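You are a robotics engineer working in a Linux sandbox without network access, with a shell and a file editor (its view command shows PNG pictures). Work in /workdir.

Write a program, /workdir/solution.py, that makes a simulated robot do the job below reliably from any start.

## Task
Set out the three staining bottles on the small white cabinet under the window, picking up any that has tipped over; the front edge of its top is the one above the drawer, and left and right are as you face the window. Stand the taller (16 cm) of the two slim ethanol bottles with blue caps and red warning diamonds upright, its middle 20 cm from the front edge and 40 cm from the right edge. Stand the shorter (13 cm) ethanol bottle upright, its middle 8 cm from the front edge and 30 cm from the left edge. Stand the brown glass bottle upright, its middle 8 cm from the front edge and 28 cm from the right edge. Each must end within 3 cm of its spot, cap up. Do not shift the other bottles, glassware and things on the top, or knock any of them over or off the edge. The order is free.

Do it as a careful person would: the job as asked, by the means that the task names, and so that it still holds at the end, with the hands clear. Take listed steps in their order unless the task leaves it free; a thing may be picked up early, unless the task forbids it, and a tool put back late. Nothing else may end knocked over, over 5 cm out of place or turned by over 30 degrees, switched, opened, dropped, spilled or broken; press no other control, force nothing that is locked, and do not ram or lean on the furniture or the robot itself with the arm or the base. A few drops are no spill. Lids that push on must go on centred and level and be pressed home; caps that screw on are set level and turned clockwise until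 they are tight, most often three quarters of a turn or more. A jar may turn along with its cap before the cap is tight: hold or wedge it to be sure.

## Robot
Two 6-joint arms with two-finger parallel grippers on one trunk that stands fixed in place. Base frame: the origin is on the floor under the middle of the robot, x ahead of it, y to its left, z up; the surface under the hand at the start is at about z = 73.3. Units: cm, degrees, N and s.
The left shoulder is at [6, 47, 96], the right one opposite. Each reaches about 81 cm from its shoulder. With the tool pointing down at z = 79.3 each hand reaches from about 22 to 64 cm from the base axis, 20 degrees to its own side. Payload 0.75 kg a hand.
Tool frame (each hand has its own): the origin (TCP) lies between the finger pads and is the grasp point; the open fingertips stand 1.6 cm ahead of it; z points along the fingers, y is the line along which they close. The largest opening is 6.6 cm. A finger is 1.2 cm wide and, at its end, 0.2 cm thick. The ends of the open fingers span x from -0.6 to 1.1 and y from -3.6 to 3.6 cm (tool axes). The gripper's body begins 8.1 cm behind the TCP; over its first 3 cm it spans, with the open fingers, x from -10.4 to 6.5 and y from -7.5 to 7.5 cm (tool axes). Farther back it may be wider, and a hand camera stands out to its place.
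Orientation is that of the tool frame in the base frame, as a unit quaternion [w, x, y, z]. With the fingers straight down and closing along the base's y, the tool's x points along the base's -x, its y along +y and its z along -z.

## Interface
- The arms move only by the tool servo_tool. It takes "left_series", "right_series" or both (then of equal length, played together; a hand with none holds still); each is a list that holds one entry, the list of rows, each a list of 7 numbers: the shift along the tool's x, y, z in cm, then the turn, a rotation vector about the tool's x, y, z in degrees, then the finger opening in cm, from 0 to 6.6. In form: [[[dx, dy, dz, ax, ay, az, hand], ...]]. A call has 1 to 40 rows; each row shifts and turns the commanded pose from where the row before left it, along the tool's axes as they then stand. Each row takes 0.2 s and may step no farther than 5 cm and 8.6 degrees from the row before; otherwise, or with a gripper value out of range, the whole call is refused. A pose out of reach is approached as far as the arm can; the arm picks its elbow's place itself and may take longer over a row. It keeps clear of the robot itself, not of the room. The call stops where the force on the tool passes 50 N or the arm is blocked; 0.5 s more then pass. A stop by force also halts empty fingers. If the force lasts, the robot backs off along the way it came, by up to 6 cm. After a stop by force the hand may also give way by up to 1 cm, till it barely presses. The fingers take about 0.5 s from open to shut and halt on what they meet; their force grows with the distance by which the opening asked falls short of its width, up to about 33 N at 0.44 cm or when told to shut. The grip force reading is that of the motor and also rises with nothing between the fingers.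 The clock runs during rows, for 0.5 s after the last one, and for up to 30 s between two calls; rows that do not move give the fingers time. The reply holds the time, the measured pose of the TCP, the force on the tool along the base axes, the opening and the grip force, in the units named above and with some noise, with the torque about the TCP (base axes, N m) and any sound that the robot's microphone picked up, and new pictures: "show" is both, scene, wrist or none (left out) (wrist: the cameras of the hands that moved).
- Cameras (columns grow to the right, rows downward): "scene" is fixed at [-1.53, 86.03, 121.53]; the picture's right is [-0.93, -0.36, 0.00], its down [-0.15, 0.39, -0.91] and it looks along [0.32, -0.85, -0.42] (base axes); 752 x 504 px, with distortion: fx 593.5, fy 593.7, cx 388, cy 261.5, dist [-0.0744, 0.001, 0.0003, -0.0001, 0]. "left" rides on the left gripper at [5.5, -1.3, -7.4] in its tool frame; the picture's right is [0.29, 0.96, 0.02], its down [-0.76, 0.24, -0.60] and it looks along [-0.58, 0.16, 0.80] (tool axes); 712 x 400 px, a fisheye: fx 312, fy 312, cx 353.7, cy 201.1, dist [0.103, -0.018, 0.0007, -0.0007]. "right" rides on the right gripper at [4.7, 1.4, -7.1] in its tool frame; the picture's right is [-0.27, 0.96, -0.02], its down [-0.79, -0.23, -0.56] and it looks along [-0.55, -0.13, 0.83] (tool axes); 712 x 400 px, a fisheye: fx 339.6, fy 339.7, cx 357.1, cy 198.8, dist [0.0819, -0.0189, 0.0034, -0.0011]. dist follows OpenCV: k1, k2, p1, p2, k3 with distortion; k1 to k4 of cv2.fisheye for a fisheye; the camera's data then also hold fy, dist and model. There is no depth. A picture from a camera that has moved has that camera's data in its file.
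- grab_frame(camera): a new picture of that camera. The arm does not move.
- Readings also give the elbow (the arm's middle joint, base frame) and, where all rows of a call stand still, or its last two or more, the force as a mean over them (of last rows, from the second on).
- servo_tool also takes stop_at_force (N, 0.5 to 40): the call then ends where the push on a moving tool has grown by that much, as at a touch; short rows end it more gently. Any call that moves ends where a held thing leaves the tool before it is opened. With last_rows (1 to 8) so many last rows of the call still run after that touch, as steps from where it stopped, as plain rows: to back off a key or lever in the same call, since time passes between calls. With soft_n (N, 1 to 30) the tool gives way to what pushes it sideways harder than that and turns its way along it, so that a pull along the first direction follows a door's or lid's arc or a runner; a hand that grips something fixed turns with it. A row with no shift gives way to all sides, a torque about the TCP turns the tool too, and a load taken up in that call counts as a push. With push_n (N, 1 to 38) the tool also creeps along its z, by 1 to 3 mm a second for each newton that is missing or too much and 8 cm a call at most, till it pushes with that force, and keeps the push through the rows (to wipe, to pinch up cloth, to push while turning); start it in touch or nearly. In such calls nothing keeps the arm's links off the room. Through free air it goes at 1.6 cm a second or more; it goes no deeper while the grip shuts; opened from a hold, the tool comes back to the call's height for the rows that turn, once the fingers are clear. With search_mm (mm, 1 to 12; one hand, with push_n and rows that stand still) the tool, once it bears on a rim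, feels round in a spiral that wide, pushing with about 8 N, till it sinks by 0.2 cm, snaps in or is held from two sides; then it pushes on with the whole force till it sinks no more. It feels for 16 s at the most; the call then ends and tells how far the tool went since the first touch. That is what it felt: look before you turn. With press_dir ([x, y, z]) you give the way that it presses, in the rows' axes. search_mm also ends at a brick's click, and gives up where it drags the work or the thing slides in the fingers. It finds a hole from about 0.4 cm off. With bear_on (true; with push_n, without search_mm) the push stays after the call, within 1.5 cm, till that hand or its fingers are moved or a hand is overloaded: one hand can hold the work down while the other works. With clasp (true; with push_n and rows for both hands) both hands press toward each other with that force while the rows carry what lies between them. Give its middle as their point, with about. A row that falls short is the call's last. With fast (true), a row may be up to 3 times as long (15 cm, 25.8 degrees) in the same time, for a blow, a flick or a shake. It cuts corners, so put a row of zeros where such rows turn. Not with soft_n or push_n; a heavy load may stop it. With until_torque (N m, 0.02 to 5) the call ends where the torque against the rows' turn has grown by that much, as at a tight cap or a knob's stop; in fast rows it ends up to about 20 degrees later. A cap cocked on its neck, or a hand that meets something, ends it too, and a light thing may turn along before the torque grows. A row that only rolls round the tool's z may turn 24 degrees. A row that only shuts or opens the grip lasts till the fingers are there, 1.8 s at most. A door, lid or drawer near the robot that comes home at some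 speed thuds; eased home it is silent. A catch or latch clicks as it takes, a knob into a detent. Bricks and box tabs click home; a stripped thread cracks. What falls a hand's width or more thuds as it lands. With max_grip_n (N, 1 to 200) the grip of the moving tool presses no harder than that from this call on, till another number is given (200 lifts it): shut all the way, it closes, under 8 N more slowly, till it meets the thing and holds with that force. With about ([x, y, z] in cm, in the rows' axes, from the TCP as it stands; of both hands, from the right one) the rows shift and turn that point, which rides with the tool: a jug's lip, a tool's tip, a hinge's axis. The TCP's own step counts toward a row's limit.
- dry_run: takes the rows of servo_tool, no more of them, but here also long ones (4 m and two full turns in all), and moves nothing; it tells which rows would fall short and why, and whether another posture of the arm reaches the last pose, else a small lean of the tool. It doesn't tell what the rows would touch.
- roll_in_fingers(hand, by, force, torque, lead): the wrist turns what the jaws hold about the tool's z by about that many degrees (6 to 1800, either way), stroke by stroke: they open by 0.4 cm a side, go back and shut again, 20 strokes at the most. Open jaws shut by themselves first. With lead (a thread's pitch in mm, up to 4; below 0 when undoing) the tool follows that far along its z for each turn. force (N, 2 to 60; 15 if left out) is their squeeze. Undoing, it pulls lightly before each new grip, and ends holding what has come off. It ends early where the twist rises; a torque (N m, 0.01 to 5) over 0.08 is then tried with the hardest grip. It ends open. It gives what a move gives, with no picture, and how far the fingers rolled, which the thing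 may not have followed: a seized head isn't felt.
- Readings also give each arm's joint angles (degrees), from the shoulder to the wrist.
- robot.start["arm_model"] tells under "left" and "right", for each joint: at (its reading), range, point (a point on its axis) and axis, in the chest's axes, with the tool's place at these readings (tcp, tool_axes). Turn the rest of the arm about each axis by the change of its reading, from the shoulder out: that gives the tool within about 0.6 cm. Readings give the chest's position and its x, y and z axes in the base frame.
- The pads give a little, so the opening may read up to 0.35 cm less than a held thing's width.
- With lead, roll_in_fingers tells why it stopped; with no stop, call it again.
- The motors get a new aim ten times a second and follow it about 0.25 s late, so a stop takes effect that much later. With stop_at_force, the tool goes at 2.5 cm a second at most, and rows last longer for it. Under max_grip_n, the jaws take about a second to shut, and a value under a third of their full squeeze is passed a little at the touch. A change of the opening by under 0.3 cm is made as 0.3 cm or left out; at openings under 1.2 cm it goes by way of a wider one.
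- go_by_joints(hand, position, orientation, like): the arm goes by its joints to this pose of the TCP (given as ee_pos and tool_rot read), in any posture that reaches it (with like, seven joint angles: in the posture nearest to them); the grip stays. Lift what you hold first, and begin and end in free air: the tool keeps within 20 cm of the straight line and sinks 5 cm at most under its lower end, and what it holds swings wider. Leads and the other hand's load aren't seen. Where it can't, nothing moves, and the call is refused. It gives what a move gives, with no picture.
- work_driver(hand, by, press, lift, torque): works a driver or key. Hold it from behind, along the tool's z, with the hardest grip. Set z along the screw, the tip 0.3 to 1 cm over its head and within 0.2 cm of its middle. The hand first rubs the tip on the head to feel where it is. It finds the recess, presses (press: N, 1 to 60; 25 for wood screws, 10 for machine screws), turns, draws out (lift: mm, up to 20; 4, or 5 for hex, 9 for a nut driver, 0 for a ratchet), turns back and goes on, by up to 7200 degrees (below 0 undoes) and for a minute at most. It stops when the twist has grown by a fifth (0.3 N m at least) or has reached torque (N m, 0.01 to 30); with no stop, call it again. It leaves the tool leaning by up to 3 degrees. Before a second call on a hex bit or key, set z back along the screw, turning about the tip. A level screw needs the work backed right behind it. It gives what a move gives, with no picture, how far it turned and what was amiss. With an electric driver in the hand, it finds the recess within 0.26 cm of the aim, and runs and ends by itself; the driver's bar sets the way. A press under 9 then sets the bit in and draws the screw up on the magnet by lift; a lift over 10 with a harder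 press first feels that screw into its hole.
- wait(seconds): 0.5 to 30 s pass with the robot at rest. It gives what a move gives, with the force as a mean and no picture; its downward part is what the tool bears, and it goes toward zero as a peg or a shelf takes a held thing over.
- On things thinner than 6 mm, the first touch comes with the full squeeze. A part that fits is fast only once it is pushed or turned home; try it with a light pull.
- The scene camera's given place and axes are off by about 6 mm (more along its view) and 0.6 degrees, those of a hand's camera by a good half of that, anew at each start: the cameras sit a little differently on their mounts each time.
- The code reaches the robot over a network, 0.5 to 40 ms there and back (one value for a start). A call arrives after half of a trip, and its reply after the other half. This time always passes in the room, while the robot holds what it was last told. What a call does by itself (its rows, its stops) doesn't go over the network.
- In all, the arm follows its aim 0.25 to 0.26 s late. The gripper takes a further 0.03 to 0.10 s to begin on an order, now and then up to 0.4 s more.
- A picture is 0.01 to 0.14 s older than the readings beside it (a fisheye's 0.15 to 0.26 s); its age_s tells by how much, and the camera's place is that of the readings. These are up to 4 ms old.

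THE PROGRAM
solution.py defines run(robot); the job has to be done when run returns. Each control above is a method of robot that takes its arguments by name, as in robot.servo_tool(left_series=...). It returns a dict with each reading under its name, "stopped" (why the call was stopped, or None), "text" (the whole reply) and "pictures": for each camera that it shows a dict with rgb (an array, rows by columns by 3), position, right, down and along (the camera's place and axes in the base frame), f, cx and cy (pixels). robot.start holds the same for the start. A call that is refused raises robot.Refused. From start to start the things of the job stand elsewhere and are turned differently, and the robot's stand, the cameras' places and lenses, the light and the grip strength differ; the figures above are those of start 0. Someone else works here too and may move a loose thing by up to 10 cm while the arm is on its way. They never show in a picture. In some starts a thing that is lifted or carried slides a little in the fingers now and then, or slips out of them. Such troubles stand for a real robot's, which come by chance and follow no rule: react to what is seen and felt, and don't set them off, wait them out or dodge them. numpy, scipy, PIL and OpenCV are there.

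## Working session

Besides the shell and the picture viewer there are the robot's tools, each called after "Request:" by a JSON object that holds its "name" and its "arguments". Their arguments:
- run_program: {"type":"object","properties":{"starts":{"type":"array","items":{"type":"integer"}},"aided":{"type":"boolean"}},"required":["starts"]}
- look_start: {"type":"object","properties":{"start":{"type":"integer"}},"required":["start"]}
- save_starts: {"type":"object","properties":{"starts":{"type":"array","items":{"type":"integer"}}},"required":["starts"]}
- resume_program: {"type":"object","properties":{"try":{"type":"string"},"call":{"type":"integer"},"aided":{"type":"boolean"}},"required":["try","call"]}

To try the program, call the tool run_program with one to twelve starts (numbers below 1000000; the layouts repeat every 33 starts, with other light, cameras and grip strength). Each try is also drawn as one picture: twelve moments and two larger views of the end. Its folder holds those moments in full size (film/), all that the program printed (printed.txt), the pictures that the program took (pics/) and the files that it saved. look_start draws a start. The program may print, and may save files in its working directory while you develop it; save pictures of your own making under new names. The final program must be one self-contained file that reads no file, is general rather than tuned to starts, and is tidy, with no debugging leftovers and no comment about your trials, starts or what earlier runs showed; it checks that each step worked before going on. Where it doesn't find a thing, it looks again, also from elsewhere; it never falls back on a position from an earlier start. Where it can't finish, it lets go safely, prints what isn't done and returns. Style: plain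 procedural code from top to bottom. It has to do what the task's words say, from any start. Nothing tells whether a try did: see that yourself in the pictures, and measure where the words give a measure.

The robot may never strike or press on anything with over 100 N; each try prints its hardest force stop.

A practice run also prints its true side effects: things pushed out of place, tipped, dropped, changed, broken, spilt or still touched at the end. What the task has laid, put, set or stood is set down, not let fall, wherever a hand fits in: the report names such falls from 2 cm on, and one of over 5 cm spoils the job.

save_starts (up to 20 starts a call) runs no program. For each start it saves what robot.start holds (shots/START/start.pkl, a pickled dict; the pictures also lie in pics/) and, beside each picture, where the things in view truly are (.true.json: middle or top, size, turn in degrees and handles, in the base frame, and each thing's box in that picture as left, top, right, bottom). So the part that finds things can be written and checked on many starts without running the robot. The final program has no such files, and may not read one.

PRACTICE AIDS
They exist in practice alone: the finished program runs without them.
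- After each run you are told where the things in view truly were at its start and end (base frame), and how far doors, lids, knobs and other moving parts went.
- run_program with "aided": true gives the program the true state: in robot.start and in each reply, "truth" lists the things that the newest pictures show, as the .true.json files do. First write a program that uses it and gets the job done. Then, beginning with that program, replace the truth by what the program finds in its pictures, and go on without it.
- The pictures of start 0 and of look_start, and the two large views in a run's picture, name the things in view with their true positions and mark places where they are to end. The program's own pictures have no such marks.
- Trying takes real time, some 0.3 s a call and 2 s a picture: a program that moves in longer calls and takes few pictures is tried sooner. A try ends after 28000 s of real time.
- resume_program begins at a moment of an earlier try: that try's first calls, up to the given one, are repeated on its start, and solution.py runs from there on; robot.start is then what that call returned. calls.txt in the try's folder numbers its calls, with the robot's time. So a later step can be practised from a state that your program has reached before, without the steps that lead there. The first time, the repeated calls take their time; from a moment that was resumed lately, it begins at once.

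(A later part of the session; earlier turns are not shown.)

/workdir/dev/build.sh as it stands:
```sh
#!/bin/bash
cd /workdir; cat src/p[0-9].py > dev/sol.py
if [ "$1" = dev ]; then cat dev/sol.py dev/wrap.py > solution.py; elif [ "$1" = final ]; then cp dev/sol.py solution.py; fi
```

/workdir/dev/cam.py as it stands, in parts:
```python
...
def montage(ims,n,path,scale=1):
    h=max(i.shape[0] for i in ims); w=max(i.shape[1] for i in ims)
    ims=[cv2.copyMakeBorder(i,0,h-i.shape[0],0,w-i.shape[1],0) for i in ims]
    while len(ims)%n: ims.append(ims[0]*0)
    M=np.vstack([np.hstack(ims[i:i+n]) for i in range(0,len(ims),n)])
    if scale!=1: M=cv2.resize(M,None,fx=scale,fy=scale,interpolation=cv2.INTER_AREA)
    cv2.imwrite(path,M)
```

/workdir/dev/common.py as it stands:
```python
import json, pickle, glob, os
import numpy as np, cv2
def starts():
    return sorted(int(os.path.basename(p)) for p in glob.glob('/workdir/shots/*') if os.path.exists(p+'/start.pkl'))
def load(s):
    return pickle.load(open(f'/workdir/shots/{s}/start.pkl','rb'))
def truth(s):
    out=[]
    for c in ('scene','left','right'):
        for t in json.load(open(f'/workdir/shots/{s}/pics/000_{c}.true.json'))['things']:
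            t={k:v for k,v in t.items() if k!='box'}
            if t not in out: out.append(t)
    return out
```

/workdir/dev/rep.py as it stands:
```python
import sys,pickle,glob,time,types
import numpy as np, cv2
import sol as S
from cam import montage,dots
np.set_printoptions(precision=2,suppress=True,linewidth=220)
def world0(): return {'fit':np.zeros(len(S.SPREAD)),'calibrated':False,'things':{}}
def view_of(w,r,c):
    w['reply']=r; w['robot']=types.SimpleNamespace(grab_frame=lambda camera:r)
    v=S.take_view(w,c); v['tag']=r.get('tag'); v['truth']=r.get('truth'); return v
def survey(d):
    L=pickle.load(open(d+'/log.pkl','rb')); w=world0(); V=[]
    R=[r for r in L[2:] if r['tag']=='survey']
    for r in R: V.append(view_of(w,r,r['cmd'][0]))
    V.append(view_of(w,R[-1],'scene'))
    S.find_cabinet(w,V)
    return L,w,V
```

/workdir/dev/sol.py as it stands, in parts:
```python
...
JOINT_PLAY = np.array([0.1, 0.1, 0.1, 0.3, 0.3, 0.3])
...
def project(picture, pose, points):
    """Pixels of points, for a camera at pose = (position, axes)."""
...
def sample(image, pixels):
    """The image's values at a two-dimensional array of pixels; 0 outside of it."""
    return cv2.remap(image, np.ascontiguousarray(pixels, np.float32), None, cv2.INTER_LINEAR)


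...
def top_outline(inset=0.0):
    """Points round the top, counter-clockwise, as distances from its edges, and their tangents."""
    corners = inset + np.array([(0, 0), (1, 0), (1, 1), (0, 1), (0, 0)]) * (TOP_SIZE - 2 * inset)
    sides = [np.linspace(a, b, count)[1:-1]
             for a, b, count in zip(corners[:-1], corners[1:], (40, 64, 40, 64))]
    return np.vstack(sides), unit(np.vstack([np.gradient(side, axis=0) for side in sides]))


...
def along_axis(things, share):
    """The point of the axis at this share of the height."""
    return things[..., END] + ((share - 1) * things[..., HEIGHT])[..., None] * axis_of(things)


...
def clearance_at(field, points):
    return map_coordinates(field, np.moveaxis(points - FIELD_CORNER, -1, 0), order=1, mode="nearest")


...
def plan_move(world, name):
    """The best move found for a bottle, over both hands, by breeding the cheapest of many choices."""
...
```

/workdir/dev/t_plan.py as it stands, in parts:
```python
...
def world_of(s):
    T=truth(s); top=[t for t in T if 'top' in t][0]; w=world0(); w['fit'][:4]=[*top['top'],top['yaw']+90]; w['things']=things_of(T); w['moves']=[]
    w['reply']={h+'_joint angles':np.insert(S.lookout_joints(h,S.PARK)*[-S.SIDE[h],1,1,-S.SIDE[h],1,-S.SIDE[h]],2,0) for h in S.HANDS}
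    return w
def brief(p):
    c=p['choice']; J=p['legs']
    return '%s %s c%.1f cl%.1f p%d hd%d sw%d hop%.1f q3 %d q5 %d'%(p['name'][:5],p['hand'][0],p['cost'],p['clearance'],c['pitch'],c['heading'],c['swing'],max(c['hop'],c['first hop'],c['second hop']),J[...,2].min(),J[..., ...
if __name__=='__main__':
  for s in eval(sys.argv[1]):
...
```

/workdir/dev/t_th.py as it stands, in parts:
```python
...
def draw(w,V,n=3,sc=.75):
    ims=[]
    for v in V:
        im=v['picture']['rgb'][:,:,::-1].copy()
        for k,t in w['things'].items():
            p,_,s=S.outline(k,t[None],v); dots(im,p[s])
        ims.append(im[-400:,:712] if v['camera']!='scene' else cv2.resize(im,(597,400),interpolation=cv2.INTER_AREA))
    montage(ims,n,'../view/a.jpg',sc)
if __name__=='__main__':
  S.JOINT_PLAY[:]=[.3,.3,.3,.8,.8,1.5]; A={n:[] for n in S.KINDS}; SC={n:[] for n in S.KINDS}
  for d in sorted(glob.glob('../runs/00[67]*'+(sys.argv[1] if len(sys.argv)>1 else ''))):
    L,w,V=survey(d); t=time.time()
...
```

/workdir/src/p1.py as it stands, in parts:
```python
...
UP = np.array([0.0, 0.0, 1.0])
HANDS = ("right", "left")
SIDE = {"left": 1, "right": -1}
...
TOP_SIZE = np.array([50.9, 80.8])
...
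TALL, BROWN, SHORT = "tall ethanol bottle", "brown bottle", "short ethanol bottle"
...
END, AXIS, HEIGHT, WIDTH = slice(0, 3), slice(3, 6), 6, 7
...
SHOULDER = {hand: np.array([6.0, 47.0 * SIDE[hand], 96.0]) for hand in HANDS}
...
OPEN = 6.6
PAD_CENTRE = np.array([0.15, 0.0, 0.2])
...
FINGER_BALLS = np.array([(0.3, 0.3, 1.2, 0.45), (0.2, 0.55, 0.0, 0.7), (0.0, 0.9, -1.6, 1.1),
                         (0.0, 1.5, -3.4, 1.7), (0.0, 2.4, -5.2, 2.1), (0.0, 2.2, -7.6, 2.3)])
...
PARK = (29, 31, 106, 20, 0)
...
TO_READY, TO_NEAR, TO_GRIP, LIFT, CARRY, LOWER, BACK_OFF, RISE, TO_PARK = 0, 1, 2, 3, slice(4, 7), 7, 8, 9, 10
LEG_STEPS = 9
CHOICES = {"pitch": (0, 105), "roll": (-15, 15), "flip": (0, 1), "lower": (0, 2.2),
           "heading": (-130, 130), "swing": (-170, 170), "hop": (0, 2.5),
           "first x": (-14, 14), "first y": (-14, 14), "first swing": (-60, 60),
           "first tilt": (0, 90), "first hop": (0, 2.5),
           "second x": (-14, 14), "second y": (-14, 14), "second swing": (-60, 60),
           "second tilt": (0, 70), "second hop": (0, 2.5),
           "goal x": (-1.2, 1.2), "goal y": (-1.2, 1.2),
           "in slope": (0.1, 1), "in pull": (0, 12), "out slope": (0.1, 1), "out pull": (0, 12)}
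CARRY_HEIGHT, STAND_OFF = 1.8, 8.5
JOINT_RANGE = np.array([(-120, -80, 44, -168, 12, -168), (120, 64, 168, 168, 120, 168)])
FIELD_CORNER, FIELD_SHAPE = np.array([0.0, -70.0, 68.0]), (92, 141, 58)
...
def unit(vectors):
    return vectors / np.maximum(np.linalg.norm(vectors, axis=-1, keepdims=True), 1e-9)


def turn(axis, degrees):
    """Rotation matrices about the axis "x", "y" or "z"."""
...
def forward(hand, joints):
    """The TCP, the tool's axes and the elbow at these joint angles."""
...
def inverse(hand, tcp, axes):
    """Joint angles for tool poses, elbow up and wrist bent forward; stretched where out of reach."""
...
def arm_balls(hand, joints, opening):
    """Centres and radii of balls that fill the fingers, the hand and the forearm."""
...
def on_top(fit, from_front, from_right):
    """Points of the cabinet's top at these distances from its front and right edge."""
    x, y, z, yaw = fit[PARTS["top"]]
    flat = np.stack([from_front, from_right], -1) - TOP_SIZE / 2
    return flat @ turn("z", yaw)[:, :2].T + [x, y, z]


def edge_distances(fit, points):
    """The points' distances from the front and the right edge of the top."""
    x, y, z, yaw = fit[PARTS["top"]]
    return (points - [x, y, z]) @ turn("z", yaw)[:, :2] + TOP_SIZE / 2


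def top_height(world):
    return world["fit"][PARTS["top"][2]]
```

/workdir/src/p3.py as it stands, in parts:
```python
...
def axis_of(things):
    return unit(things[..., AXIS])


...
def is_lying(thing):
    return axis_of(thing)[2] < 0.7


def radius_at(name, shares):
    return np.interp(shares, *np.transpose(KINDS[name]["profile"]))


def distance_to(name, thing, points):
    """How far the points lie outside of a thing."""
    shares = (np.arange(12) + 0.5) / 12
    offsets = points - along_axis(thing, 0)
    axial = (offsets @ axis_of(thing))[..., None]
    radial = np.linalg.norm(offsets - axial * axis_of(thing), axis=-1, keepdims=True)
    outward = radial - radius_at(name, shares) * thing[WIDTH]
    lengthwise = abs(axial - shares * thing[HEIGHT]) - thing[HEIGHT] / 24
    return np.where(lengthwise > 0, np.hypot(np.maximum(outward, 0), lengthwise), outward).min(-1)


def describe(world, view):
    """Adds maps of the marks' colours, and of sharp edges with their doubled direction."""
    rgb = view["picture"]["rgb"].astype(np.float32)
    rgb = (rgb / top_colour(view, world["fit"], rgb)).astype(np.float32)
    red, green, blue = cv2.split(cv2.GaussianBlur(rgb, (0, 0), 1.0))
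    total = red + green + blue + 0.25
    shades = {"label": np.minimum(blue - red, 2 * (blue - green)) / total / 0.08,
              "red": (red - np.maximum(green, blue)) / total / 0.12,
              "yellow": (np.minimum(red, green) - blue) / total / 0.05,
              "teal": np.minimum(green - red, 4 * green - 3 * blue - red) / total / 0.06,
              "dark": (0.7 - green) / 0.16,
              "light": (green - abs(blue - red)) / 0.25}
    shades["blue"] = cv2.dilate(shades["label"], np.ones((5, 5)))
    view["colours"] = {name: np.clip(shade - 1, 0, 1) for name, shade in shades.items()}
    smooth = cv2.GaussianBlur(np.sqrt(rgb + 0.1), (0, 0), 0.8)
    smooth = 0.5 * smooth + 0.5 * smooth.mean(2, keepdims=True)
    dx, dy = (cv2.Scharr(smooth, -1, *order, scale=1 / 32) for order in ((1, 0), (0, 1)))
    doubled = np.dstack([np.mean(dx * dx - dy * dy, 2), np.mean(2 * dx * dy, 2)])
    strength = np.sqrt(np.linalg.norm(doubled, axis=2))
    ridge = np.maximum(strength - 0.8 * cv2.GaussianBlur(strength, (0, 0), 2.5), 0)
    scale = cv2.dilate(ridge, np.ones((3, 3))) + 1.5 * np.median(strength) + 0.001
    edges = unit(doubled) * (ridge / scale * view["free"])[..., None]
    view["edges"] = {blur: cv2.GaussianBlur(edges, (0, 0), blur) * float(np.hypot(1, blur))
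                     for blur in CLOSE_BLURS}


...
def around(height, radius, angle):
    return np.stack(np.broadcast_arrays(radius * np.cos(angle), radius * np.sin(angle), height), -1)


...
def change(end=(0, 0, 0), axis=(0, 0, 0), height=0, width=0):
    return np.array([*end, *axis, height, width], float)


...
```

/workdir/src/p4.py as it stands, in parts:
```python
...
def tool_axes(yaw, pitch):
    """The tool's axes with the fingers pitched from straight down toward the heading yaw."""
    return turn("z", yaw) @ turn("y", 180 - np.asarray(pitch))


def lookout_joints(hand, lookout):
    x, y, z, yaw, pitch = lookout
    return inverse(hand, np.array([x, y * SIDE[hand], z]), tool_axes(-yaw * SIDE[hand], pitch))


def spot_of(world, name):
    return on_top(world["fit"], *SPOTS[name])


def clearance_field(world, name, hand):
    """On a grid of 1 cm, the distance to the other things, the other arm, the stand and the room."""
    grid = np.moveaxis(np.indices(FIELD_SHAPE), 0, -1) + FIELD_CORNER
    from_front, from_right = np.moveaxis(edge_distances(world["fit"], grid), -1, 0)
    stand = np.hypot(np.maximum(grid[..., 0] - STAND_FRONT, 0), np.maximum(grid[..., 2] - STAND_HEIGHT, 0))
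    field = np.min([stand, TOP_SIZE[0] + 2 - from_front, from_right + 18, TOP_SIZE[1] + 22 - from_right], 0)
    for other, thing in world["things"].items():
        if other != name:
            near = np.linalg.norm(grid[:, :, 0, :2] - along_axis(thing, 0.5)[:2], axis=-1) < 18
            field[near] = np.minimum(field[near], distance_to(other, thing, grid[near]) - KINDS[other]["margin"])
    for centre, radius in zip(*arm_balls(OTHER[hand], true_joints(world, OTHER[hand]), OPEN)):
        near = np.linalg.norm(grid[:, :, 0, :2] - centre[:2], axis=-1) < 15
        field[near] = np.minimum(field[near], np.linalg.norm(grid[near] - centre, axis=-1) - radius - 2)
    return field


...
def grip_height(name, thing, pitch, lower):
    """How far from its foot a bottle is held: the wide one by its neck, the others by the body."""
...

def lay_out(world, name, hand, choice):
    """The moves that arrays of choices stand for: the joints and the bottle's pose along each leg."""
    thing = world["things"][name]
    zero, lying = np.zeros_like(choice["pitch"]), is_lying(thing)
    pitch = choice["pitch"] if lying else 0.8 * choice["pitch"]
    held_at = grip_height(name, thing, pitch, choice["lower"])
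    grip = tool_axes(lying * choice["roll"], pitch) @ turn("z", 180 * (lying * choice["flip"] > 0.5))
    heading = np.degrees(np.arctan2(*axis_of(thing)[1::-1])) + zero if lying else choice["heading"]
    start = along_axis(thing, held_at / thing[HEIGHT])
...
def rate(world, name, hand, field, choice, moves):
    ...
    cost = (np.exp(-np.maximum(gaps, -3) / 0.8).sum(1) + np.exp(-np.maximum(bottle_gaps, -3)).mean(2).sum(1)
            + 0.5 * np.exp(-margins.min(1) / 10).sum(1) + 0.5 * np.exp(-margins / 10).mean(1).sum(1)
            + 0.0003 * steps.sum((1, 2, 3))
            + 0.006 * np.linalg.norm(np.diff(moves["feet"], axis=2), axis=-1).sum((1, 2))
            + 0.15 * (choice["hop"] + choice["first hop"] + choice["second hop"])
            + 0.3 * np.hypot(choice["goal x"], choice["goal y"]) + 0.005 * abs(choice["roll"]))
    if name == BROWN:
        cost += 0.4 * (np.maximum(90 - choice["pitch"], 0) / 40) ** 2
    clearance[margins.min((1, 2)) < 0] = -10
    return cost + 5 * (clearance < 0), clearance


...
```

```bash
cd /workdir/dev && export OMP_NUM_THREADS=1 OPENBLAS_NUM_THREADS=1 && python3 - <<'E'
from t_plan import *
print([s for s in starts() if not [t for t in truth(s) if 'top' in t]])
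for s in (1,13,46):
  w=world_of(s); print(s,{k:S.along_axis(t,.5)[:2] for k,t in w['things'].items() if k in (S.TALL,S.BROWN,'beaker','lid')},w['things'][S.TALL][3:])
  for fl,pr in (((0,.1),(70,105)),((.9,1),(60,95))):
    S.CHOICES['flip']=fl; S.CHOICES['pitch']=pr
    p=S.plan_move(w,S.TALL); print(fl,brief(p),p['held at'].round(1),p['choice']['roll'].round())
    c,r=S.arm_balls(p['hand'],p['legs'],6.6); print('  ',(S.clearance_at(p['field'],c)-r).min((1,2)),p['legs'][3,0].round(),p['legs'][7,0].round())
E
```

```text
[4, 50]
1 {'tall ethanol bottle': array([ 48.2, -21.7]), 'brown bottle': array([ 58.5, -14.3]), 'beaker': array([ 58.9, -25.4]), 'lid': array([ 34.1, -21.5])} [ 0.99  0.1   0.   15.4   4.2 ]
(0, 0.1) tall  r c10.7 cl-10.0 p104 hd38 sw27 hop0.0 q3 73 q5 38 9.5 -10.0
   [3.57 4.11 0.71 0.71 0.87 7.36 4.84 4.32 2.46 2.33 3.57] [ 36.  44.  86. -23.  45.  45.] [  60.   66.   76. -143.   73.  157.]
(0.9, 1) tall  l c13.9 cl-10.0 p69 hd-77 sw4 hop0.0 q3 25 q5 51 10.0 -2.0
   [ 9.23 10.23  9.9   9.9   9.35  7.75  4.68  4.16  4.16  7.21  9.1 ] [-53.  73.  26. -18.  90. 123.] [-64.  55.  69.  82.  65.  61.]
13 {'tall ethanol bottle': array([ 48.1, -11.2]), 'brown bottle': array([58.6, -3.2]), 'lid': array([ 34.3, -14.2]), 'beaker': array([ 58.5, -17.9])} [ 0.97  0.22  0.   15.8   4.4 ]
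(0, 0.1) tall  l c11.9 cl-10.0 p81 hd-27 sw2 hop0.0 q3 25 q5 66 9.1 0.0
   [12.04  6.45  3.88  3.88  4.58  8.95  5.95  5.26  3.19  3.57  6.66] [-51.  71.  26.  -7.  86. -63.] [ -64.   50.   90.   93.   77. -140.]
(0.9, 1) tall  l c11.9 cl-10.0 p73 hd92 sw13 hop0.2 q3 25 q5 55 9.9 0.0
   [11.51  8.43  7.03  7.14  6.97  7.09  7.09  7.15  7.15  8.3   8.62] [-49.  72.  26. -14.  90. 119.] [-64.  51.  79.  77.  80.  51.]
46 {'tall ethanol bottle': array([46.9, -4.8]), 'brown bottle': array([58.6, -3.2]), 'lid': array([ 34.3, -14.2]), 'beaker': array([ 58.5, -17.9])} [ 0.97  0.24  0.   15.8   4.4 ]
(0, 0.1) tall  l c12.2 cl-10.0 p86 hd-130 sw20 hop0.1 q3 25 q5 58 9.1 -7.0
   [10.65  6.49  2.59  2.59  2.96  8.03  6.8   6.01  4.72  5.01  7.18] [-49.  71.  26.  -6.  79. -62.] [ -64.   58.   75.   86.   90. -133.]
(0.9, 1) tall  l c12.2 cl-10.0 p78 hd-83 sw-8 hop0.4 q3 25 q5 58 10.8 -2.0
   [11.71  7.14  4.98  4.98  5.16  6.02  5.88  5.39  5.39  6.29  7.36] [-46.  71.  26. -11.  86. 121.] [-62.  41. 103. 105.  66.  35.]
```

```bash
cd /workdir && python3 - <<'E'
s=open('src/p4.py').read()
a=s.index('def lay_out')
s=s[:a]+'''def lay_out(world, move, choice):
    """The paths that arrays of choices stand for: the joints and the bottle's pose along each leg."""
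    name, hand, thing = move["name"], move["hand"], move["thing"]
    zero, lying, laid_down = np.zeros_like(choice["pitch"]), is_lying(thing), move["aim"] == "open space"
    pitch = choice["pitch"] if lying else 0.8 * choice["pitch"]
    held_at = grip_height(name, thing, pitch, choice["lower"] * (3.4 if laid_down else 1))
    grip = tool_axes(lying * choice["roll"], pitch) @ turn("z", 180 * (lying * choice["flip"] > 0.5))
    heading = np.degrees(np.arctan2(*axis_of(thing)[1::-1])) + zero if lying else choice["heading"]
    start = along_axis(thing, held_at / thing[HEIGHT])[:, :2]
    resting = 0 if lying else along_axis(thing, 0)[2] - top_height(world)
    offset = np.stack([choice["goal x"], choice["goal y"]], -1) * AIMS[move["aim"]]["leeway"]
    goal = offset + (start if laid_down else spot_of(world, name)[:2])

    # Each key holds the held point's x and y, the bottle's height over the top, its heading and tilt.
    first = np.column_stack([start, resting + zero, heading, 90 * lying + zero])
    last = np.column_stack([goal, zero, heading + choice["swing"], 90 * laid_down + zero])
    raised = np.eye(5)[2]
    carried = [first, first + raised * (CARRY_HEIGHT + choice["hop"][:, None])]
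    for via, share in (("first", 1 / 3), ("second", 2 / 3)):
        key = first + share * (last - first)
        key[:, [0, 1, 3]] += np.stack([choice[via + " x"], choice[via + " y"], choice[via + " swing"]], -1)
        key[:, 2] = CARRY_HEIGHT + choice[via + " hop"]
        key[:, 4] = 90 if laid_down else lying * choice[via + " tilt"]
        carried.append(key)
    carried += [last + raised * CARRY_HEIGHT, last]
    ways_out = []
    for key, way in ((first, "in"), (last, "out")):
        fingers = (turn("z", key[:, 3]) @ turn("y", key[:, 4]) @ grip)[..., 2]
        back = STAND_OFF * unit(UP * choice[way + " slope"][:, None] - fingers)
        home = unit((SHOULDER[hand] - key[:, :3]) * [1, 1, 0]) * choice[way + " pull"][:, None] + 9 * UP
        ways_out.append([key + np.pad(shift, ((0, 0), (0, 2))) for shift in (back, back + home)])
    keys = np.stack(ways_out[0][::-1] + carried + ways_out[1], 1)

    x, y, lift, heading, tilt = np.moveaxis(np.linspace(keys[:, :-1], keys[:, 1:], LEG_STEPS, axis=2), -1, 0)
    frames = turn("z", heading) @ turn("y", tilt)
    to_grip = held_at[:, None, None, None] * frames[..., 2]
    z = top_height(world) + lift + to_grip[..., 2] + thing[WIDTH] / 2 * np.sin(np.radians(tilt))
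    held, axes = np.stack([x, y, z], -1), frames @ grip[:, None, None]
    joints = inverse(hand, held - axes @ PAD_CENTRE, axes)
    park = lookout_joints(hand, PARK) + zero[:, None]
    to_start, from_end = (np.linspace(a, b, LEG_STEPS, axis=1)[:, None]
                          for a, b in ((park, joints[:, 0, 0]), (joints[:, -1, -1], park)))
    return {"legs": np.concatenate([to_start, joints, from_end], 1), "held at": held_at,
            "feet": (held - to_grip)[:, 2:7], "frames": frames[:, 2:7],
            "offset": np.linalg.norm(offset, axis=1)}


def joint_margin(joints):
    return np.minimum(joints - JOINT_RANGE[0], JOINT_RANGE[1] - joints)


def crowding(room):
    """A cost that fades with growing room and rises steadily where there is none."""
    return np.exp(-np.maximum(room, 0)) - 2 * np.minimum(room, 0)


def rate(world, move, choice, paths):
    """Each path's cost, and its least clearance; that is far below 0 where the arm can't follow."""
    name, thing, joints = move["name"], move["thing"], paths["legs"]
    fingers = 2 * len(FINGER_BALLS)
    centres, radii = arm_balls(move["hand"], joints, OPEN)
    over_top = centres[..., 2] - radii - top_height(world)
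    over_top[..., :fingers] = 1.5 + 4 * over_top[..., :fingers]
    gaps = np.minimum(clearance_at(move["field"], centres) - radii, over_top + 0.5).min((2, 3))
    foot, axis = paths["feet"][:, -1, -1], paths["frames"][:, -1, -1, :, 2]
    for legs, offsets, axes in (([TO_READY, TO_NEAR], along_axis(thing, 0), axis_of(thing)),
                                ([RISE, TO_PARK], foot[:, None, None, None], axis[:, None, None, None])):
        beside = distance_from_axis(name, thing, centres[:, legs, ::2, :-6] - offsets, axes) - radii[:-6]
        gaps[:, legs] = np.minimum(gaps[:, legs], beside.min((2, 3)) + 1)
    in_palm = distance_to(name, thing, centres[:, LIFT, 0, fingers:]) - radii[fingers:]
    gaps[:, LIFT] = np.minimum(gaps[:, LIFT], in_palm.min(1) + 1)
    gaps[:, [TO_READY, TO_PARK]] -= 1.5

    shares = np.linspace(0, 1, 5)[:, None]
    skin = around(shares * thing[HEIGHT], radius_at(name, shares) * thing[WIDTH], np.arange(8) * np.pi / 4)
    points = paths["feet"][..., None, :] + skin.reshape(-1, 3) @ np.swapaxes(paths["frames"], -1, -2)
    bottle_gaps = clearance_at(move["field"], points).min(3)
    over = edge_distances(world["fit"], points[:, 1:].mean(3))
    bottle_gaps[:, 1:] = np.minimum(bottle_gaps[:, 1:], np.minimum(over, TOP_SIZE - over).min(3) - 1)
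    tight_at_first = np.maximum(1.2 - bottle_gaps[:, 0, 0], 0)
    clearance = np.minimum(gaps.min(1), bottle_gaps.min((1, 2)) + tight_at_first)

    steps = abs(np.diff(joints, axis=2))
    margins = np.minimum(joint_margin(joints).min(2), 50 - steps.max(2))
    strain = crowding(margins / [5, 3, 10, 8, 10, 8])
    cost = (crowding(gaps / 0.8).sum(1) + crowding(bottle_gaps).mean(2).sum(1)
            + 0.5 * (strain.max(1) + strain.mean(1)).sum(1) + 0.0003 * steps.sum((1, 2, 3))
            + 0.006 * np.linalg.norm(np.diff(paths["feet"], axis=2), axis=-1).sum((1, 2))
            + 0.15 * (choice["hop"] + choice["first hop"] + choice["second hop"]) + 0.005 * abs(choice["roll"])
            + AIMS[move["aim"]]["cost"] + AIMS[move["aim"]]["cost per cm"] * paths["offset"])
    if name == BROWN:
        cost += 0.4 * (np.maximum(90 - choice["pitch"], 0) / 40) ** 2
    clearance[margins.min((1, 2)) < 0] = -10
    return cost + 3 * (clearance < 0), clearance


def plan_move(world, name, hand, aim):
    """The best way found to move a bottle with this hand, by breeding the cheapest of many choices."""
    move = {"name": name, "hand": hand, "aim": aim, "thing": world["things"][name],
            "field": clearance_field(world, name, hand)}
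    random = world["random"]
    low, high = np.transpose(list(CHOICES.values()))
    detours = np.array([key.endswith((" x", " y", "hop", "roll")) for key in CHOICES])
    tries = random.uniform(low, high, (800, len(low)))
    tries[:, detours] *= random.uniform(0, 1, (len(tries), 1))
    for generation in range(24):
        choice = dict(zip(CHOICES, tries.T))
        paths = lay_out(world, move, choice)
        cost, clearance = rate(world, move, choice, paths)
        if generation == 6 and cost.min() > 14:
            break
        order = np.argsort(cost)
        postures = (2 * (choice["flip"] > 0.5) + (paths["legs"][:, LOWER, -1, 3] > 0))[order]
        parents = tries[order[:24] if generation > 13 else np.hstack([order[postures == k][:8] for k in range(4)])]
        mothers, fathers = parents[random.integers(len(parents), size=(2, 200))]
        children = np.where(random.random(mothers.shape) < 0.15, fathers, mothers)
        nudges = random.normal(0, 0.2 * 0.93 ** generation, mothers.shape) * (high - low)
        children += nudges * (random.random(mothers.shape) < 0.25)
        tries = np.vstack([parents, np.clip(children, low, high)])
    best = cost.argmin()
    return {**move, **{key: values[best] for key, values in paths.items()}, "choice": {k: v[best] for k, v in choice.items()},
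            "cost": cost[best], "clearance": clearance[best]}


def choose_move(world, names):
    """The first good move for one of these bottles, else the best one that keeps clear, else None."""
    moves = []
    for aim in AIMS:
        for name in names:
            thing = world["things"][name]
            away = np.linalg.norm((thing[END] - spot_of(world, name))[:2])
            if aim == "open space" and (name == BROWN or not is_lying(thing)):
                continue
            for hand in sorted(HANDS, key=lambda hand: -SIDE[hand] * thing[END][1]):
                move = plan_move(world, name, hand, aim)
                if move["clearance"] > 0.2 and (aim == "spot" or is_lying(thing) or move["offset"] < away - 6):
                    if move["cost"] < 3 + AIMS[aim]["cost"]:
                        return move
                    moves.append(move)
    return min(moves, key=lambda move: move["cost"], default=None)


'''
open('src/p4.py','w').write(s)
s=open('src/p3.py').read()
a=s.index('def distance_to'); b=s.index('def describe')
s=s[:a]+'''def distance_from_axis(name, thing, offsets, axis):
    """How far points lie outside of a thing with this axis, given their offsets from its foot."""
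    shares = (np.arange(12) + 0.5) / 12
    axial = np.sum(offsets * axis, -1, keepdims=True)
    radial = np.linalg.norm(offsets - axial * axis, axis=-1, keepdims=True)
    outward = radial - radius_at(name, shares) * thing[WIDTH]
    lengthwise = abs(axial - shares * thing[HEIGHT]) - thing[HEIGHT] / 24
    return np.where(lengthwise > 0, np.sqrt(np.maximum(outward, 0) ** 2 + lengthwise ** 2), outward).min(-1)


def distance_to(name, thing, points):
    return distance_from_axis(name, thing, points - along_axis(thing, 0), axis_of(thing))


'''+s[b:]
open('src/p3.py','w').write(s)
s=open('src/p1.py').read()
s=s.replace('"goal x": (-1.2, 1.2), "goal y": (-1.2, 1.2)','"goal x": (-1, 1), "goal y": (-1, 1)').replace('(120, 64, 168','(120, 67, 168')
s=s.replace('CARRY_HEIGHT, STAND_OFF','''# Where a move may end. A bottle that can't go straight to its spot is first stood down nearer
# to it, or, if it lies hemmed in, laid down in open space.
AIMS = {"spot": {"leeway": 1.1, "cost": 0.0, "cost per cm": 0.3},
        "nearer": {"leeway": 25.0, "cost": 1.0, "cost per cm": 0.04},
        "open space": {"leeway": 15.0, "cost": 1.5, "cost per cm": 0.0}}
CARRY_HEIGHT, STAND_OFF''')
open('src/p1.py','w').write(s)
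s=open('src/p4.py').read()
s=s.replace('''    clearance[margins.min((1, 2)) < 0] = -10''','''    if move["aim"] == "open space":
        cost += crowding((clearance_at(move["field"], foot + thing[HEIGHT] * axis + 8 * UP) - 5) / 1.5)
    clearance[margins.min((1, 2)) < 0] = -10''')
open('src/p4.py','w').write(s)
s=open('dev/t_plan.py').read()
s=s.replace("w['moves']=[]","w['random']=np.random.default_rng(0)").replace("'%s %s c%.1f","'%s %s>%s c%.1f").replace("p['hand'][0],","p['hand'][0],p['aim'][:4],").replace("p%d hd%d sw%d","p%d sw%d").replace("c['heading'],","")
s=s[:s.index("if __name__")]+'''def solve(w,s):
    o=[]; t=time.time(); ly=S.is_lying(w['things'][S.TALL])
    for k in range(6):
        todo=[n for n in S.SPOTS if S.is_lying(w['things'][n]) or np.linalg.norm((w['things'][n][:3]-S.spot_of(w,n))[:2])>2]
        if not todo: break
        p=S.choose_move(w,todo)
        if p is None: o.append('NONE'); break
        o.append(brief(p) if p['cost']>1.3 else '%s %s %.1f'%(p['name'][:5],p['hand'][0],p['cost'])); th=p['thing']; a=p['frames'][-1,-1,:,2]; w['things'][p['name']]=S.change(p['feet'][-1,-1]+a*th[6],a,*th[6:])
    print(s,'L' if ly else 'S','%.0fs'%(time.time()-t),' | '.join(o),flush=True)
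if __name__=='__main__':
  for s in eval(sys.argv[1]):
    if s not in (8,4,50,41): solve(world_of(s),s)
'''
open('dev/t_plan.py','w').write(s)
E
cd dev && ./build.sh && export OMP_NUM_THREADS=1 OPENBLAS_NUM_THREADS=1 && (python3 t_plan.py 'range(0,33,2)' > /tmp/a 2>&1 & python3 t_plan.py '[*range(1,33,2),46]' > /tmp/b 2>&1; wait; cat /tmp/a /tmp/b | sort -n)
```

```text
0 L 9s tall  r 1.2 | brown r 0.5 | short l 0.3
1 L 30s brown r 0.8 | short l 0.3 | tall  r>open c4.5 cl1.2 p101 sw83 hop0.0 q3 104 q5 29 | tall  r 1.1
2 L 10s tall  r>spot c2.5 cl1.3 p82 sw23 hop0.0 q3 50 q5 40 | brown r 0.7 | short l 0.3
3 L 9s tall  r 1.0 | brown r 0.5 | short l 0.4
5 S 9s tall  r>spot c1.3 cl1.2 p70 sw50 hop1.1 q3 67 q5 41 | brown r 0.6 | short l 0.3
6 L 9s tall  r>spot c1.6 cl1.7 p93 sw12 hop0.0 q3 66 q5 44 | brown r 0.7 | short l 0.4
7 S 9s tall  r>spot c2.2 cl1.0 p73 sw43 hop1.3 q3 69 q5 37 | brown r 1.1 | short l 0.2
9 L 9s tall  r>spot c1.6 cl1.7 p89 sw15 hop0.0 q3 64 q5 45 | brown r 0.8 | short l 0.3
10 S 9s tall  r>spot c2.4 cl0.7 p83 sw56 hop1.1 q3 68 q5 34 | brown r>spot c1.4 cl0.7 p89 sw-18 hop0.0 q3 70 q5 39 | short l 0.3
11 L 9s tall  r>spot c1.9 cl1.2 p97 sw65 hop0.0 q3 65 q5 33 | brown r 0.5 | short l 0.3
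12 L 9s tall  r 1.2 | brown r 0.5 | short l 0.3
13 L 33s brown l 0.9 | short l 0.5 | NONE
14 L 9s tall  r 0.9 | brown r 0.5 | short l 0.3
15 L 9s tall  r>spot c1.8 cl1.4 p73 sw35 hop0.0 q3 55 q5 42 | brown r 0.7 | short l 0.3
16 L 9s tall  r 1.1 | brown r 0.5 | short l 0.3
17 S 9s tall  r>spot c2.3 cl1.2 p60 sw65 hop2.1 q3 66 q5 35 | brown r 0.8 | short l 0.3
18 L 9s tall  r>spot c1.9 cl1.2 p82 sw1 hop0.0 q3 77 q5 34 | brown r 0.6 | short l 0.3
19 L 9s tall  r 1.3 | brown r 0.5 | short l 0.3
20 L 9s tall  r 0.8 | brown r 0.5 | short l 0.3
21 S 39s short l 0.3 | NONE
22 S 9s tall  r>spot c1.8 cl1.2 p94 sw38 hop0.7 q3 66 q5 35 | brown r 0.9 | short l 0.4
23 S 9s tall  r>spot c1.5 cl1.2 p59 sw42 hop1.3 q3 62 q5 33 | brown r 0.5 | short l 0.3
24 L 9s tall  r 1.0 | brown r 0.5 | short l 0.2
25 L 9s tall  r>spot c1.3 cl1.7 p85 sw23 hop0.0 q3 76 q5 44 | brown r 0.7 | short l 0.3
26 L 9s tall  r>spot c2.6 cl1.1 p98 sw13 hop0.0 q3 76 q5 44 | brown r 0.6 | short l 0.3
27 L 9s tall  r>spot c1.6 cl1.1 p92 sw16 hop0.0 q3 75 q5 43 | brown r 1.0 | short l 0.3
28 L 9s tall  r>spot c1.6 cl1.7 p95 sw0 hop0.1 q3 74 q5 38 | brown r 0.6 | short l 0.3
29 L 9s tall  r>spot c2.6 cl1.1 p94 sw51 hop0.0 q3 79 q5 35 | brown r 1.0 | short l 0.4
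30 L 9s tall  r>spot c1.9 cl1.5 p98 sw41 hop0.0 q3 61 q5 48 | brown r 0.6 | short l 0.5
31 L 21s brown l>spot c1.8 cl3.7 p98 sw17 hop0.0 q3 47 q5 17 | short l 0.3 | NONE
32 L 34s brown r 0.9 | short l 0.3 | tall  r>open c2.1 cl1.9 p102 sw70 hop0.0 q3 74 q5 44 | tall  r>spot c1.5 cl2.0 p73 sw-59 hop0.0 q3 52 q5 34
46 L 34s brown l>spot c1.6 cl0.8 p95 sw11 hop0.0 q3 59 q5 31 | short l 0.5 | NONE
```

```bash
cd /workdir/dev && export OMP_NUM_THREADS=1 OPENBLAS_NUM_THREADS=1 && cat > t_plot.py <<'E'
from t_plan import *
def plot(w,title,p=None):
    im=np.full((430,540,3),255,'u1'); f=lambda q:(int(270-q[1]*4.5),int(420-q[0]*4.5))
    cv2.polylines(im,[np.array([f(q) for q in S.on_top(w['fit'],*S.top_outline()[0].T)])],True,(0,0,0))
    for h in S.HANDS: cv2.circle(im,f(S.SHOULDER[h]),int(57*4.5),(200,200,200)); cv2.circle(im,f(S.SHOULDER[h]),5,(0,0,0))
    for n in S.SPOTS: cv2.drawMarker(im,f(S.spot_of(w,n)),(0,160,0),markerSize=9)
    for n,t in w['things'].items():
        for s in np.linspace(.1,.9,7): cv2.circle(im,f(S.along_axis(t,s)),int(4.5*t[7]*S.radius_at(n,s)),(200,0,0) if 'eth' in n else (0,60,140) if n==S.BROWN else (0,0,255) if n=='lid' else (120,120,120))
    if p:
        tcp,ax,el=S.forward(p['hand'],p['legs'][3:8,::4].reshape(-1,6))
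        for a,b in zip(tcp,tcp-20*ax[...,2]): cv2.line(im,f(a),f(b),(255,0,255))
    cv2.putText(im,title,(5,15),0,.5,(0,0,0)); return im
if __name__=='__main__':
  ims=[]
  for s in eval(sys.argv[1]):
    w=world_of(s)
    for aim in ('nearer','spot'):
        p=S.plan_move(w,S.TALL,'right',aim); c,r=S.arm_balls(p['hand'],p['legs'],6.6)
        print(s,brief(p),'off %.0f'%p['offset'],(S.clearance_at(p['field'],c)-r).min((1,2)).round(1),S.joint_margin(p['legs']).min((0,1)).round())
    ims.append(plot(w,str(s),p))
  montage(ims,3,'../view/a.jpg')
E
python3 t_plot.py 1,13,21,31,32,10
```

```text
1 tall  r>near c6.6 cl0.7 p103 sw19 hop0.5 q3 82 q5 40 off 6 [3.6 4.1 0.7 0.7 0.8 5.1 5.8 5.5 2.9 2.7 3.6] [56.  2. 39. 29. 29.  8.]
1 tall  r>spot c5.9 cl0.5 p105 sw30 hop1.2 q3 77 q5 40 off 0 [3.6 3.4 0.5 0.5 1.1 5.  5.2 4.7 3.3 2.9 3.6] [51.  0. 33. 19. 28.  4.]
13 tall  r>near c14.1 cl-10.0 p97 sw37 hop0.3 q3 62 q5 45 off 5 [0.7 3.6 1.4 1.4 1.8 3.1 2.2 4.2 0.8 0.8 0.7] [49.  2. 18.  8. 31. -1.]
13 tall  r>spot c11.7 cl-0.8 p93 sw26 hop0.1 q3 57 q5 49 off 0 [ 0.7  2.9  1.1  1.1  1.5 10.3  6.1  6.4  4.2  4.2  0.7] [52.  1. 13. 19. 31.  7.]
21 tall  r>near c7.9 cl-0.1 p67 sw49 hop0.5 q3 68 q5 37 off 0 [ 1.4 11.5  8.2  8.2  9.8 10.8  7.2  6.7  6.7 12.2  1.4] [ 53.  16.  24. 101.  26.  34.]
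21 tall  r>spot c6.9 cl-0.1 p68 sw31 hop0.4 q3 67 q5 38 off 0 [ 1.4  7.7  7.7  8.5  8.4  8.4  7.   6.5  6.5 12.   1.4] [46. 15. 24. 94. 26. 32.]
31 tall  r>near c18.0 cl-1.8 p98 sw53 hop1.3 q3 56 q5 27 off 6 [-0.3  5.4  1.3  1.3  3.4  5.1  7.6  6.6  4.4  4.2 -0.3] [55.  3. 13. 12. 16.  2.]
31 tall  r>spot c17.2 cl-1.8 p81 sw40 hop0.6 q3 49 q5 38 off 0 [-0.3  3.4  1.   1.4  1.4  4.   5.4  5.1  4.5  4.5 -0.3] [57.  6.  6. 24. 26. 24.]
32 tall  r>near c12.6 cl-10.0 p74 sw1 hop0.2 q3 25 q5 48 off 2 [ 8.3  3.8  2.   2.   1.5  4.8  9.3 10.1 10.1 10.2  8.3] [ 53.  -6. -18.  66.  10.   5.]
32 tall  r>spot c8.3 cl-10.0 p101 sw16 hop0.1 q3 58 q5 36 off 1 [8.3 4.7 0.6 0.6 0.9 4.2 9.  8.5 8.4 7.8 8.3] [63. -2. 15. 13. 25.  2.]
10 tall  r>near c3.5 cl0.7 p47 sw61 hop1.6 q3 63 q5 36 off 3 [ 2.2 10.7  8.9  8.9 10.9 11.5 11.5 11.3 11.3 15.1  2.2] [ 56.  17.  19. 123.  24.  51.]
10 tall  r>spot c2.5 cl0.7 p80 sw-19 hop1.5 q3 66 q5 35 off 0 [2.2 4.3 4.7 7.8 5.4 5.3 5.7 6.6 6.4 7.5 2.2] [80. 11. 22. 77. 23. 28.]
```

View /workdir/view/a.jpg

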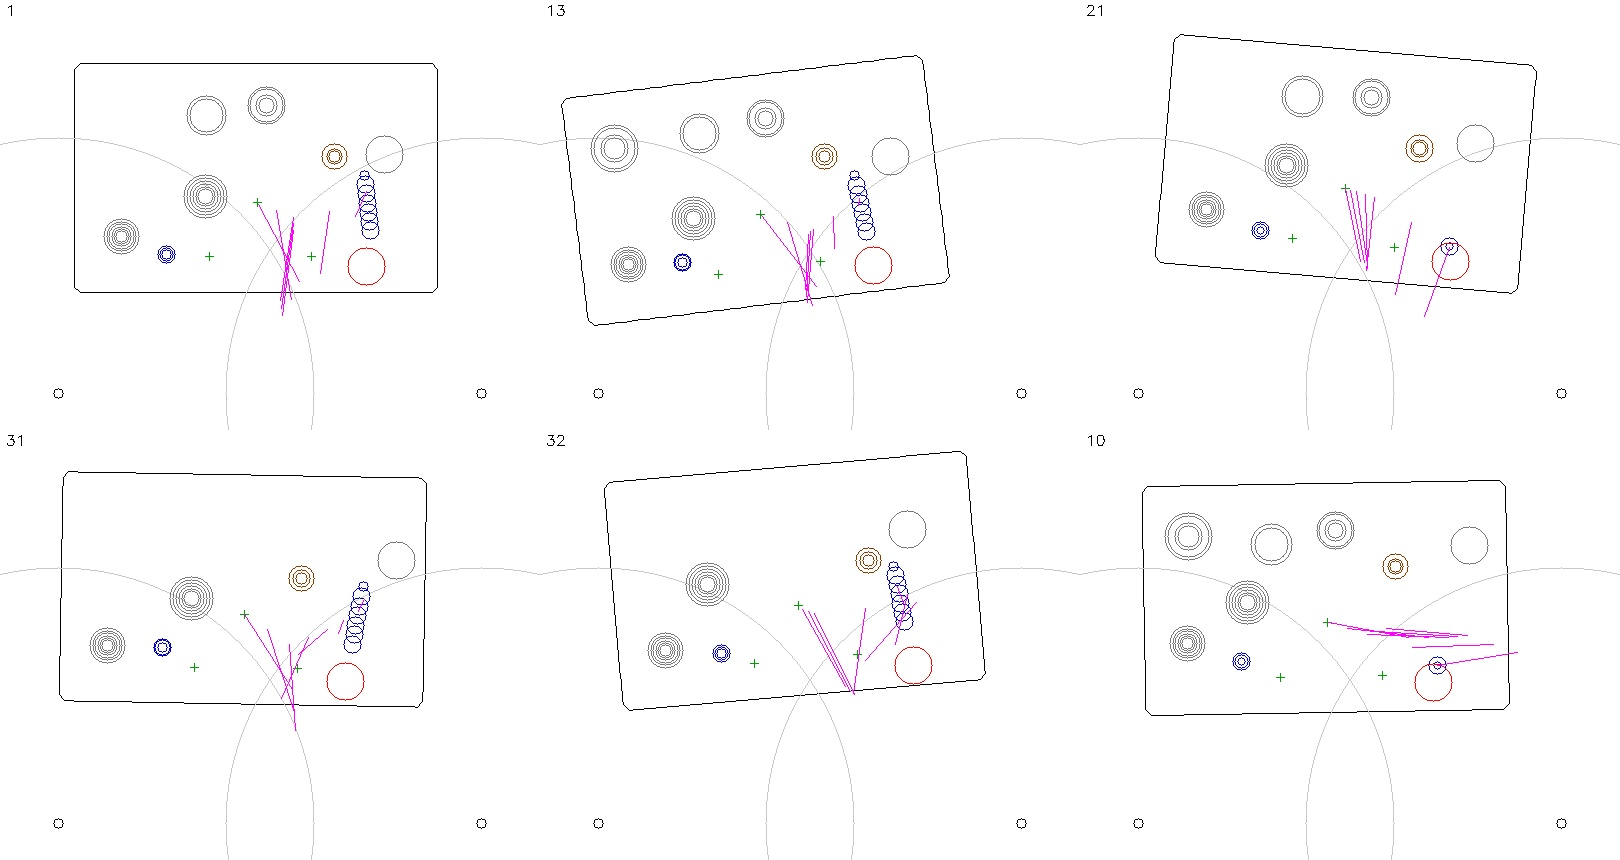

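```bash
cd /workdir/dev && export OMP_NUM_THREADS=1 OPENBLAS_NUM_THREADS=1 && python3 - <<'E'
from rep import *
S.JOINT_PLAY[:]=[.3,.3,.3,.8,.8,1.5]
ims=[]
for d in ('007_start13','007_start4','007_start10'):
    L,w,V=survey('../runs/'+d); o=[]
    U,Z=np.meshgrid(np.arange(-50,80,.5),np.arange(40,-73,-.5))
    for dv in range(14,60,3):
        P=S.on_top(w['fit'],U,U*0-dv)+Z[...,None]*S.UP; A=[];M=[]
        for v in V:
            im=v['picture']['rgb'].astype('f4'); og=((im[...,0]-im[...,2])/(im.sum(2)+20)>.2).astype('f4'); px=S.project(v['picture'],v['pose'],P)
            e=v['pose'][0]; k=(w['fit'][2]-e[2])/(P[...,2]-e[2]); uv=S.edge_distances(w['fit'],e+(P-e)*k[...,None]); hid=(k>0)&(k<1)&(uv[...,1]>-3)
            A.append(S.sample(og,px)); M.append((S.sample(v['free'],px)>.99)&~hid)
        A=np.array(A);M=np.array(M); m=(A*M).sum(0)/(M.sum(0)+1e-6); o.append((M*(A-m)**2).sum()/(M*A).sum()*100)
    print(d,np.round(o,1),14+3*np.argmin(o),'shoulder uv',S.edge_distances(w['fit'],S.SHOULDER['right']))
    ims+=[V[0]['picture']['rgb'][...,::-1],V[-1]['picture']['rgb'][:400,:712,::-1]]
montage(ims[:2],2,'../view/a.jpg',.7)
E
```

```text
007_start13 [13.7  9.8  7.2  5.5  4.4  4.   4.1  4.1  4.3  4.2  4.2  4.3  4.1  4.   3.9  3.9] 56 shoulder uv [-24.75 -12.83]
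007_start4 [6.9 5.8 4.7 4.1 3.6 3.2 3.  3.1 3.2 3.4 3.5 3.2 2.8 2.6 2.6 2.5] 59 shoulder uv [-22.84  -9.65]
007_start10 [5.2 4.4 3.7 3.2 2.8 2.7 2.7 2.8 3.  3.  2.9 2.9 2.8 2.8 2.7 2.5] 59 shoulder uv [-23.96 -11.24]
```

```bash
cd /workdir && sed -i 's/from_right + 18, TOP_SIZE\[1\] + 22 - from_right/from_right + 26, TOP_SIZE[1] + 24 - from_right/' src/p4.py && cd dev && ./build.sh && export OMP_NUM_THREADS=1 OPENBLAS_NUM_THREADS=1 && (python3 t_plan.py '[10,13,21,31,*range(34,53,2)]' > /tmp/a 2>&1 & python3 t_plan.py 'range(33,53,2)' > /tmp/b 2>&1; wait; cat /tmp/a /tmp/b | sort -n); python3 - <<'E'
import pickle
L=pickle.load(open('/workdir/runs/007_start1/log.pkl','rb')); print({k:v for k,v in L[5].items() if k not in('pictures','truth','text','cmd')}); print(L[5]['text'][:200])
E
```

```text
10 S 9s tall  r>spot c1.6 cl1.2 p83 sw60 hop1.6 q3 69 q5 33 | brown r 0.6 | short l 0.3
13 L 9s tall  r>spot c2.7 cl1.2 p93 sw25 hop0.2 q3 57 q5 37 | brown r 0.6 | short l 0.5
21 S 9s tall  r 1.3 | brown r 0.5 | short l 0.3
31 L 9s tall  r>spot c2.4 cl1.5 p93 sw49 hop0.1 q3 50 q5 47 | brown r 0.5 | short l 0.3
33 L 9s tall  r 1.2 | brown r 0.5 | short l 0.3
34 L 15s brown r 0.8 | tall  r>spot c3.0 cl1.0 p90 sw97 hop0.9 q3 61 q5 29 | short l 0.3
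35 L 9s tall  r>spot c1.7 cl1.7 p90 sw14 hop0.0 q3 52 q5 38 | brown r 0.6 | short l 0.3
36 L 9s tall  r 0.8 | brown r 0.5 | short l 0.4
37 S 9s tall  r>spot c1.4 cl1.2 p78 sw-28 hop0.9 q3 72 q5 39 | brown r 0.5 | short l 0.3
38 S 9s tall  r>spot c1.3 cl1.2 p71 sw-20 hop0.7 q3 71 q5 36 | brown r 0.6 | short l 0.3
39 L 9s tall  r 1.0 | brown r 0.5 | short l 0.4
40 S 9s tall  r>spot c1.6 cl1.2 p84 sw41 hop1.7 q3 71 q5 41 | brown r 0.6 | short l 0.2
42 L 9s tall  r>spot c1.7 cl1.7 p95 sw17 hop0.0 q3 77 q5 47 | brown r 0.6 | short l 0.3
43 S 9s tall  r>spot c1.6 cl1.2 p83 sw55 hop1.6 q3 67 q5 36 | brown r 0.6 | short l 0.3
44 L 9s tall  r>spot c2.3 cl1.2 p93 sw15 hop0.8 q3 64 q5 49 | brown r 0.5 | short l 0.3
45 L 9s tall  r 1.1 | brown r 0.5 | short l 0.3
46 L 32s brown r>spot c1.9 cl0.9 p92 sw-15 hop0.0 q3 62 q5 26 | short l 0.5 | tall  r>near c4.0 cl1.3 p93 sw53 hop0.2 q3 46 q5 40 | tall  l 0.4
47 L 9s tall  r 0.8 | brown r 0.5 | short l 0.3
48 L 9s tall  r>spot c1.6 cl1.6 p78 sw40 hop0.0 q3 57 q5 45 | brown r 0.6 | short l 0.3
49 L 9s tall  r 1.0 | brown r 0.5 | short l 0.3
51 L 10s tall  r>spot c2.9 cl1.2 p86 sw1 hop0.5 q3 76 q5 32 | brown r 0.5 | short l 0.3
52 L 9s tall  r 0.9 | brown r 0.5 | short l 0.3
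{'stopped': None, 'clock': 11.6, 'left_ee_pos': [30.33, 27.7, 107.0], 'left_tool_rot': [-0.002, 0.174, 0.985, -0.003], 'left_wrist_force': [10.7, -10.3, 5.1], 'left_ft_torque': [-0.11, -0.38, 0.04], 'left_width': 6.6, 'left_finger_force': 0.1, 'left_joint angles': [38.2, -9.2, 0.0, 98.4, 0.4, 90.9, 18.1], 'left_elbow': [6.91, 46.31, 126.58], 'right_ee_pos': [30.43, -27.95, 106.95], 'right_tool_rot': [0.001, -0.175, 0.985, -0.001], 'right_wrist_force': [10.7, 7.0, 4.8], 'right_ft_torque': [0.0, -0.13, 0.0], 'right_width': 6.6, 'right_finger_force': 0.0, 'right_joint angles': [38.0, -9.4, 0.0, 98.7, -0.1, 90.6, 17.8], 'right_elbow': [6.81, -46.37, 126.61], "right joints allow a turn about the tool's z of": [150.0, -190.0], 'chest position': [0.02, 0.0, 95.98], 'chest axes': [[1.0, 0.0, 0.0], [0.0, 1.0, 0.0], [0.0, 0.0, 1.0]], 'tag': 'survey', 'aim': array([ 30., -28., 106.])}
clock: 11.6
left_ee_pos: [30.33, 27.7, 107.0]
left_tool_rot: [-0.002, 0.174, 0.985, -0.003]
left_wrist_force: [10.7, -10.3, 5.1]
left_ft_torque: [-0.11, -0.38, 0.04]
left_width: 6.6
left_finger_force:
```

```bash
cd /workdir/dev && python3 - <<'E'
from rep import *
ims=[]
for d,tags in (('007_start3',('tall pre','tall shut','tall carry','brown pre','brown shut','short pre')),('007_start4',('tall pre','tall shut','short shut'))):
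    L=pickle.load(open('../runs/'+d+'/log.pkl','rb'))
    for t in tags:
        r=[r for r in L[1:] if r['tag']==t][-1]; ims.append(r['pictures'][r['cmd'][0]]['rgb'][...,::-1])
montage(ims,3,'../view/a.jpg',.6)
E
```

```text
(no output)
```

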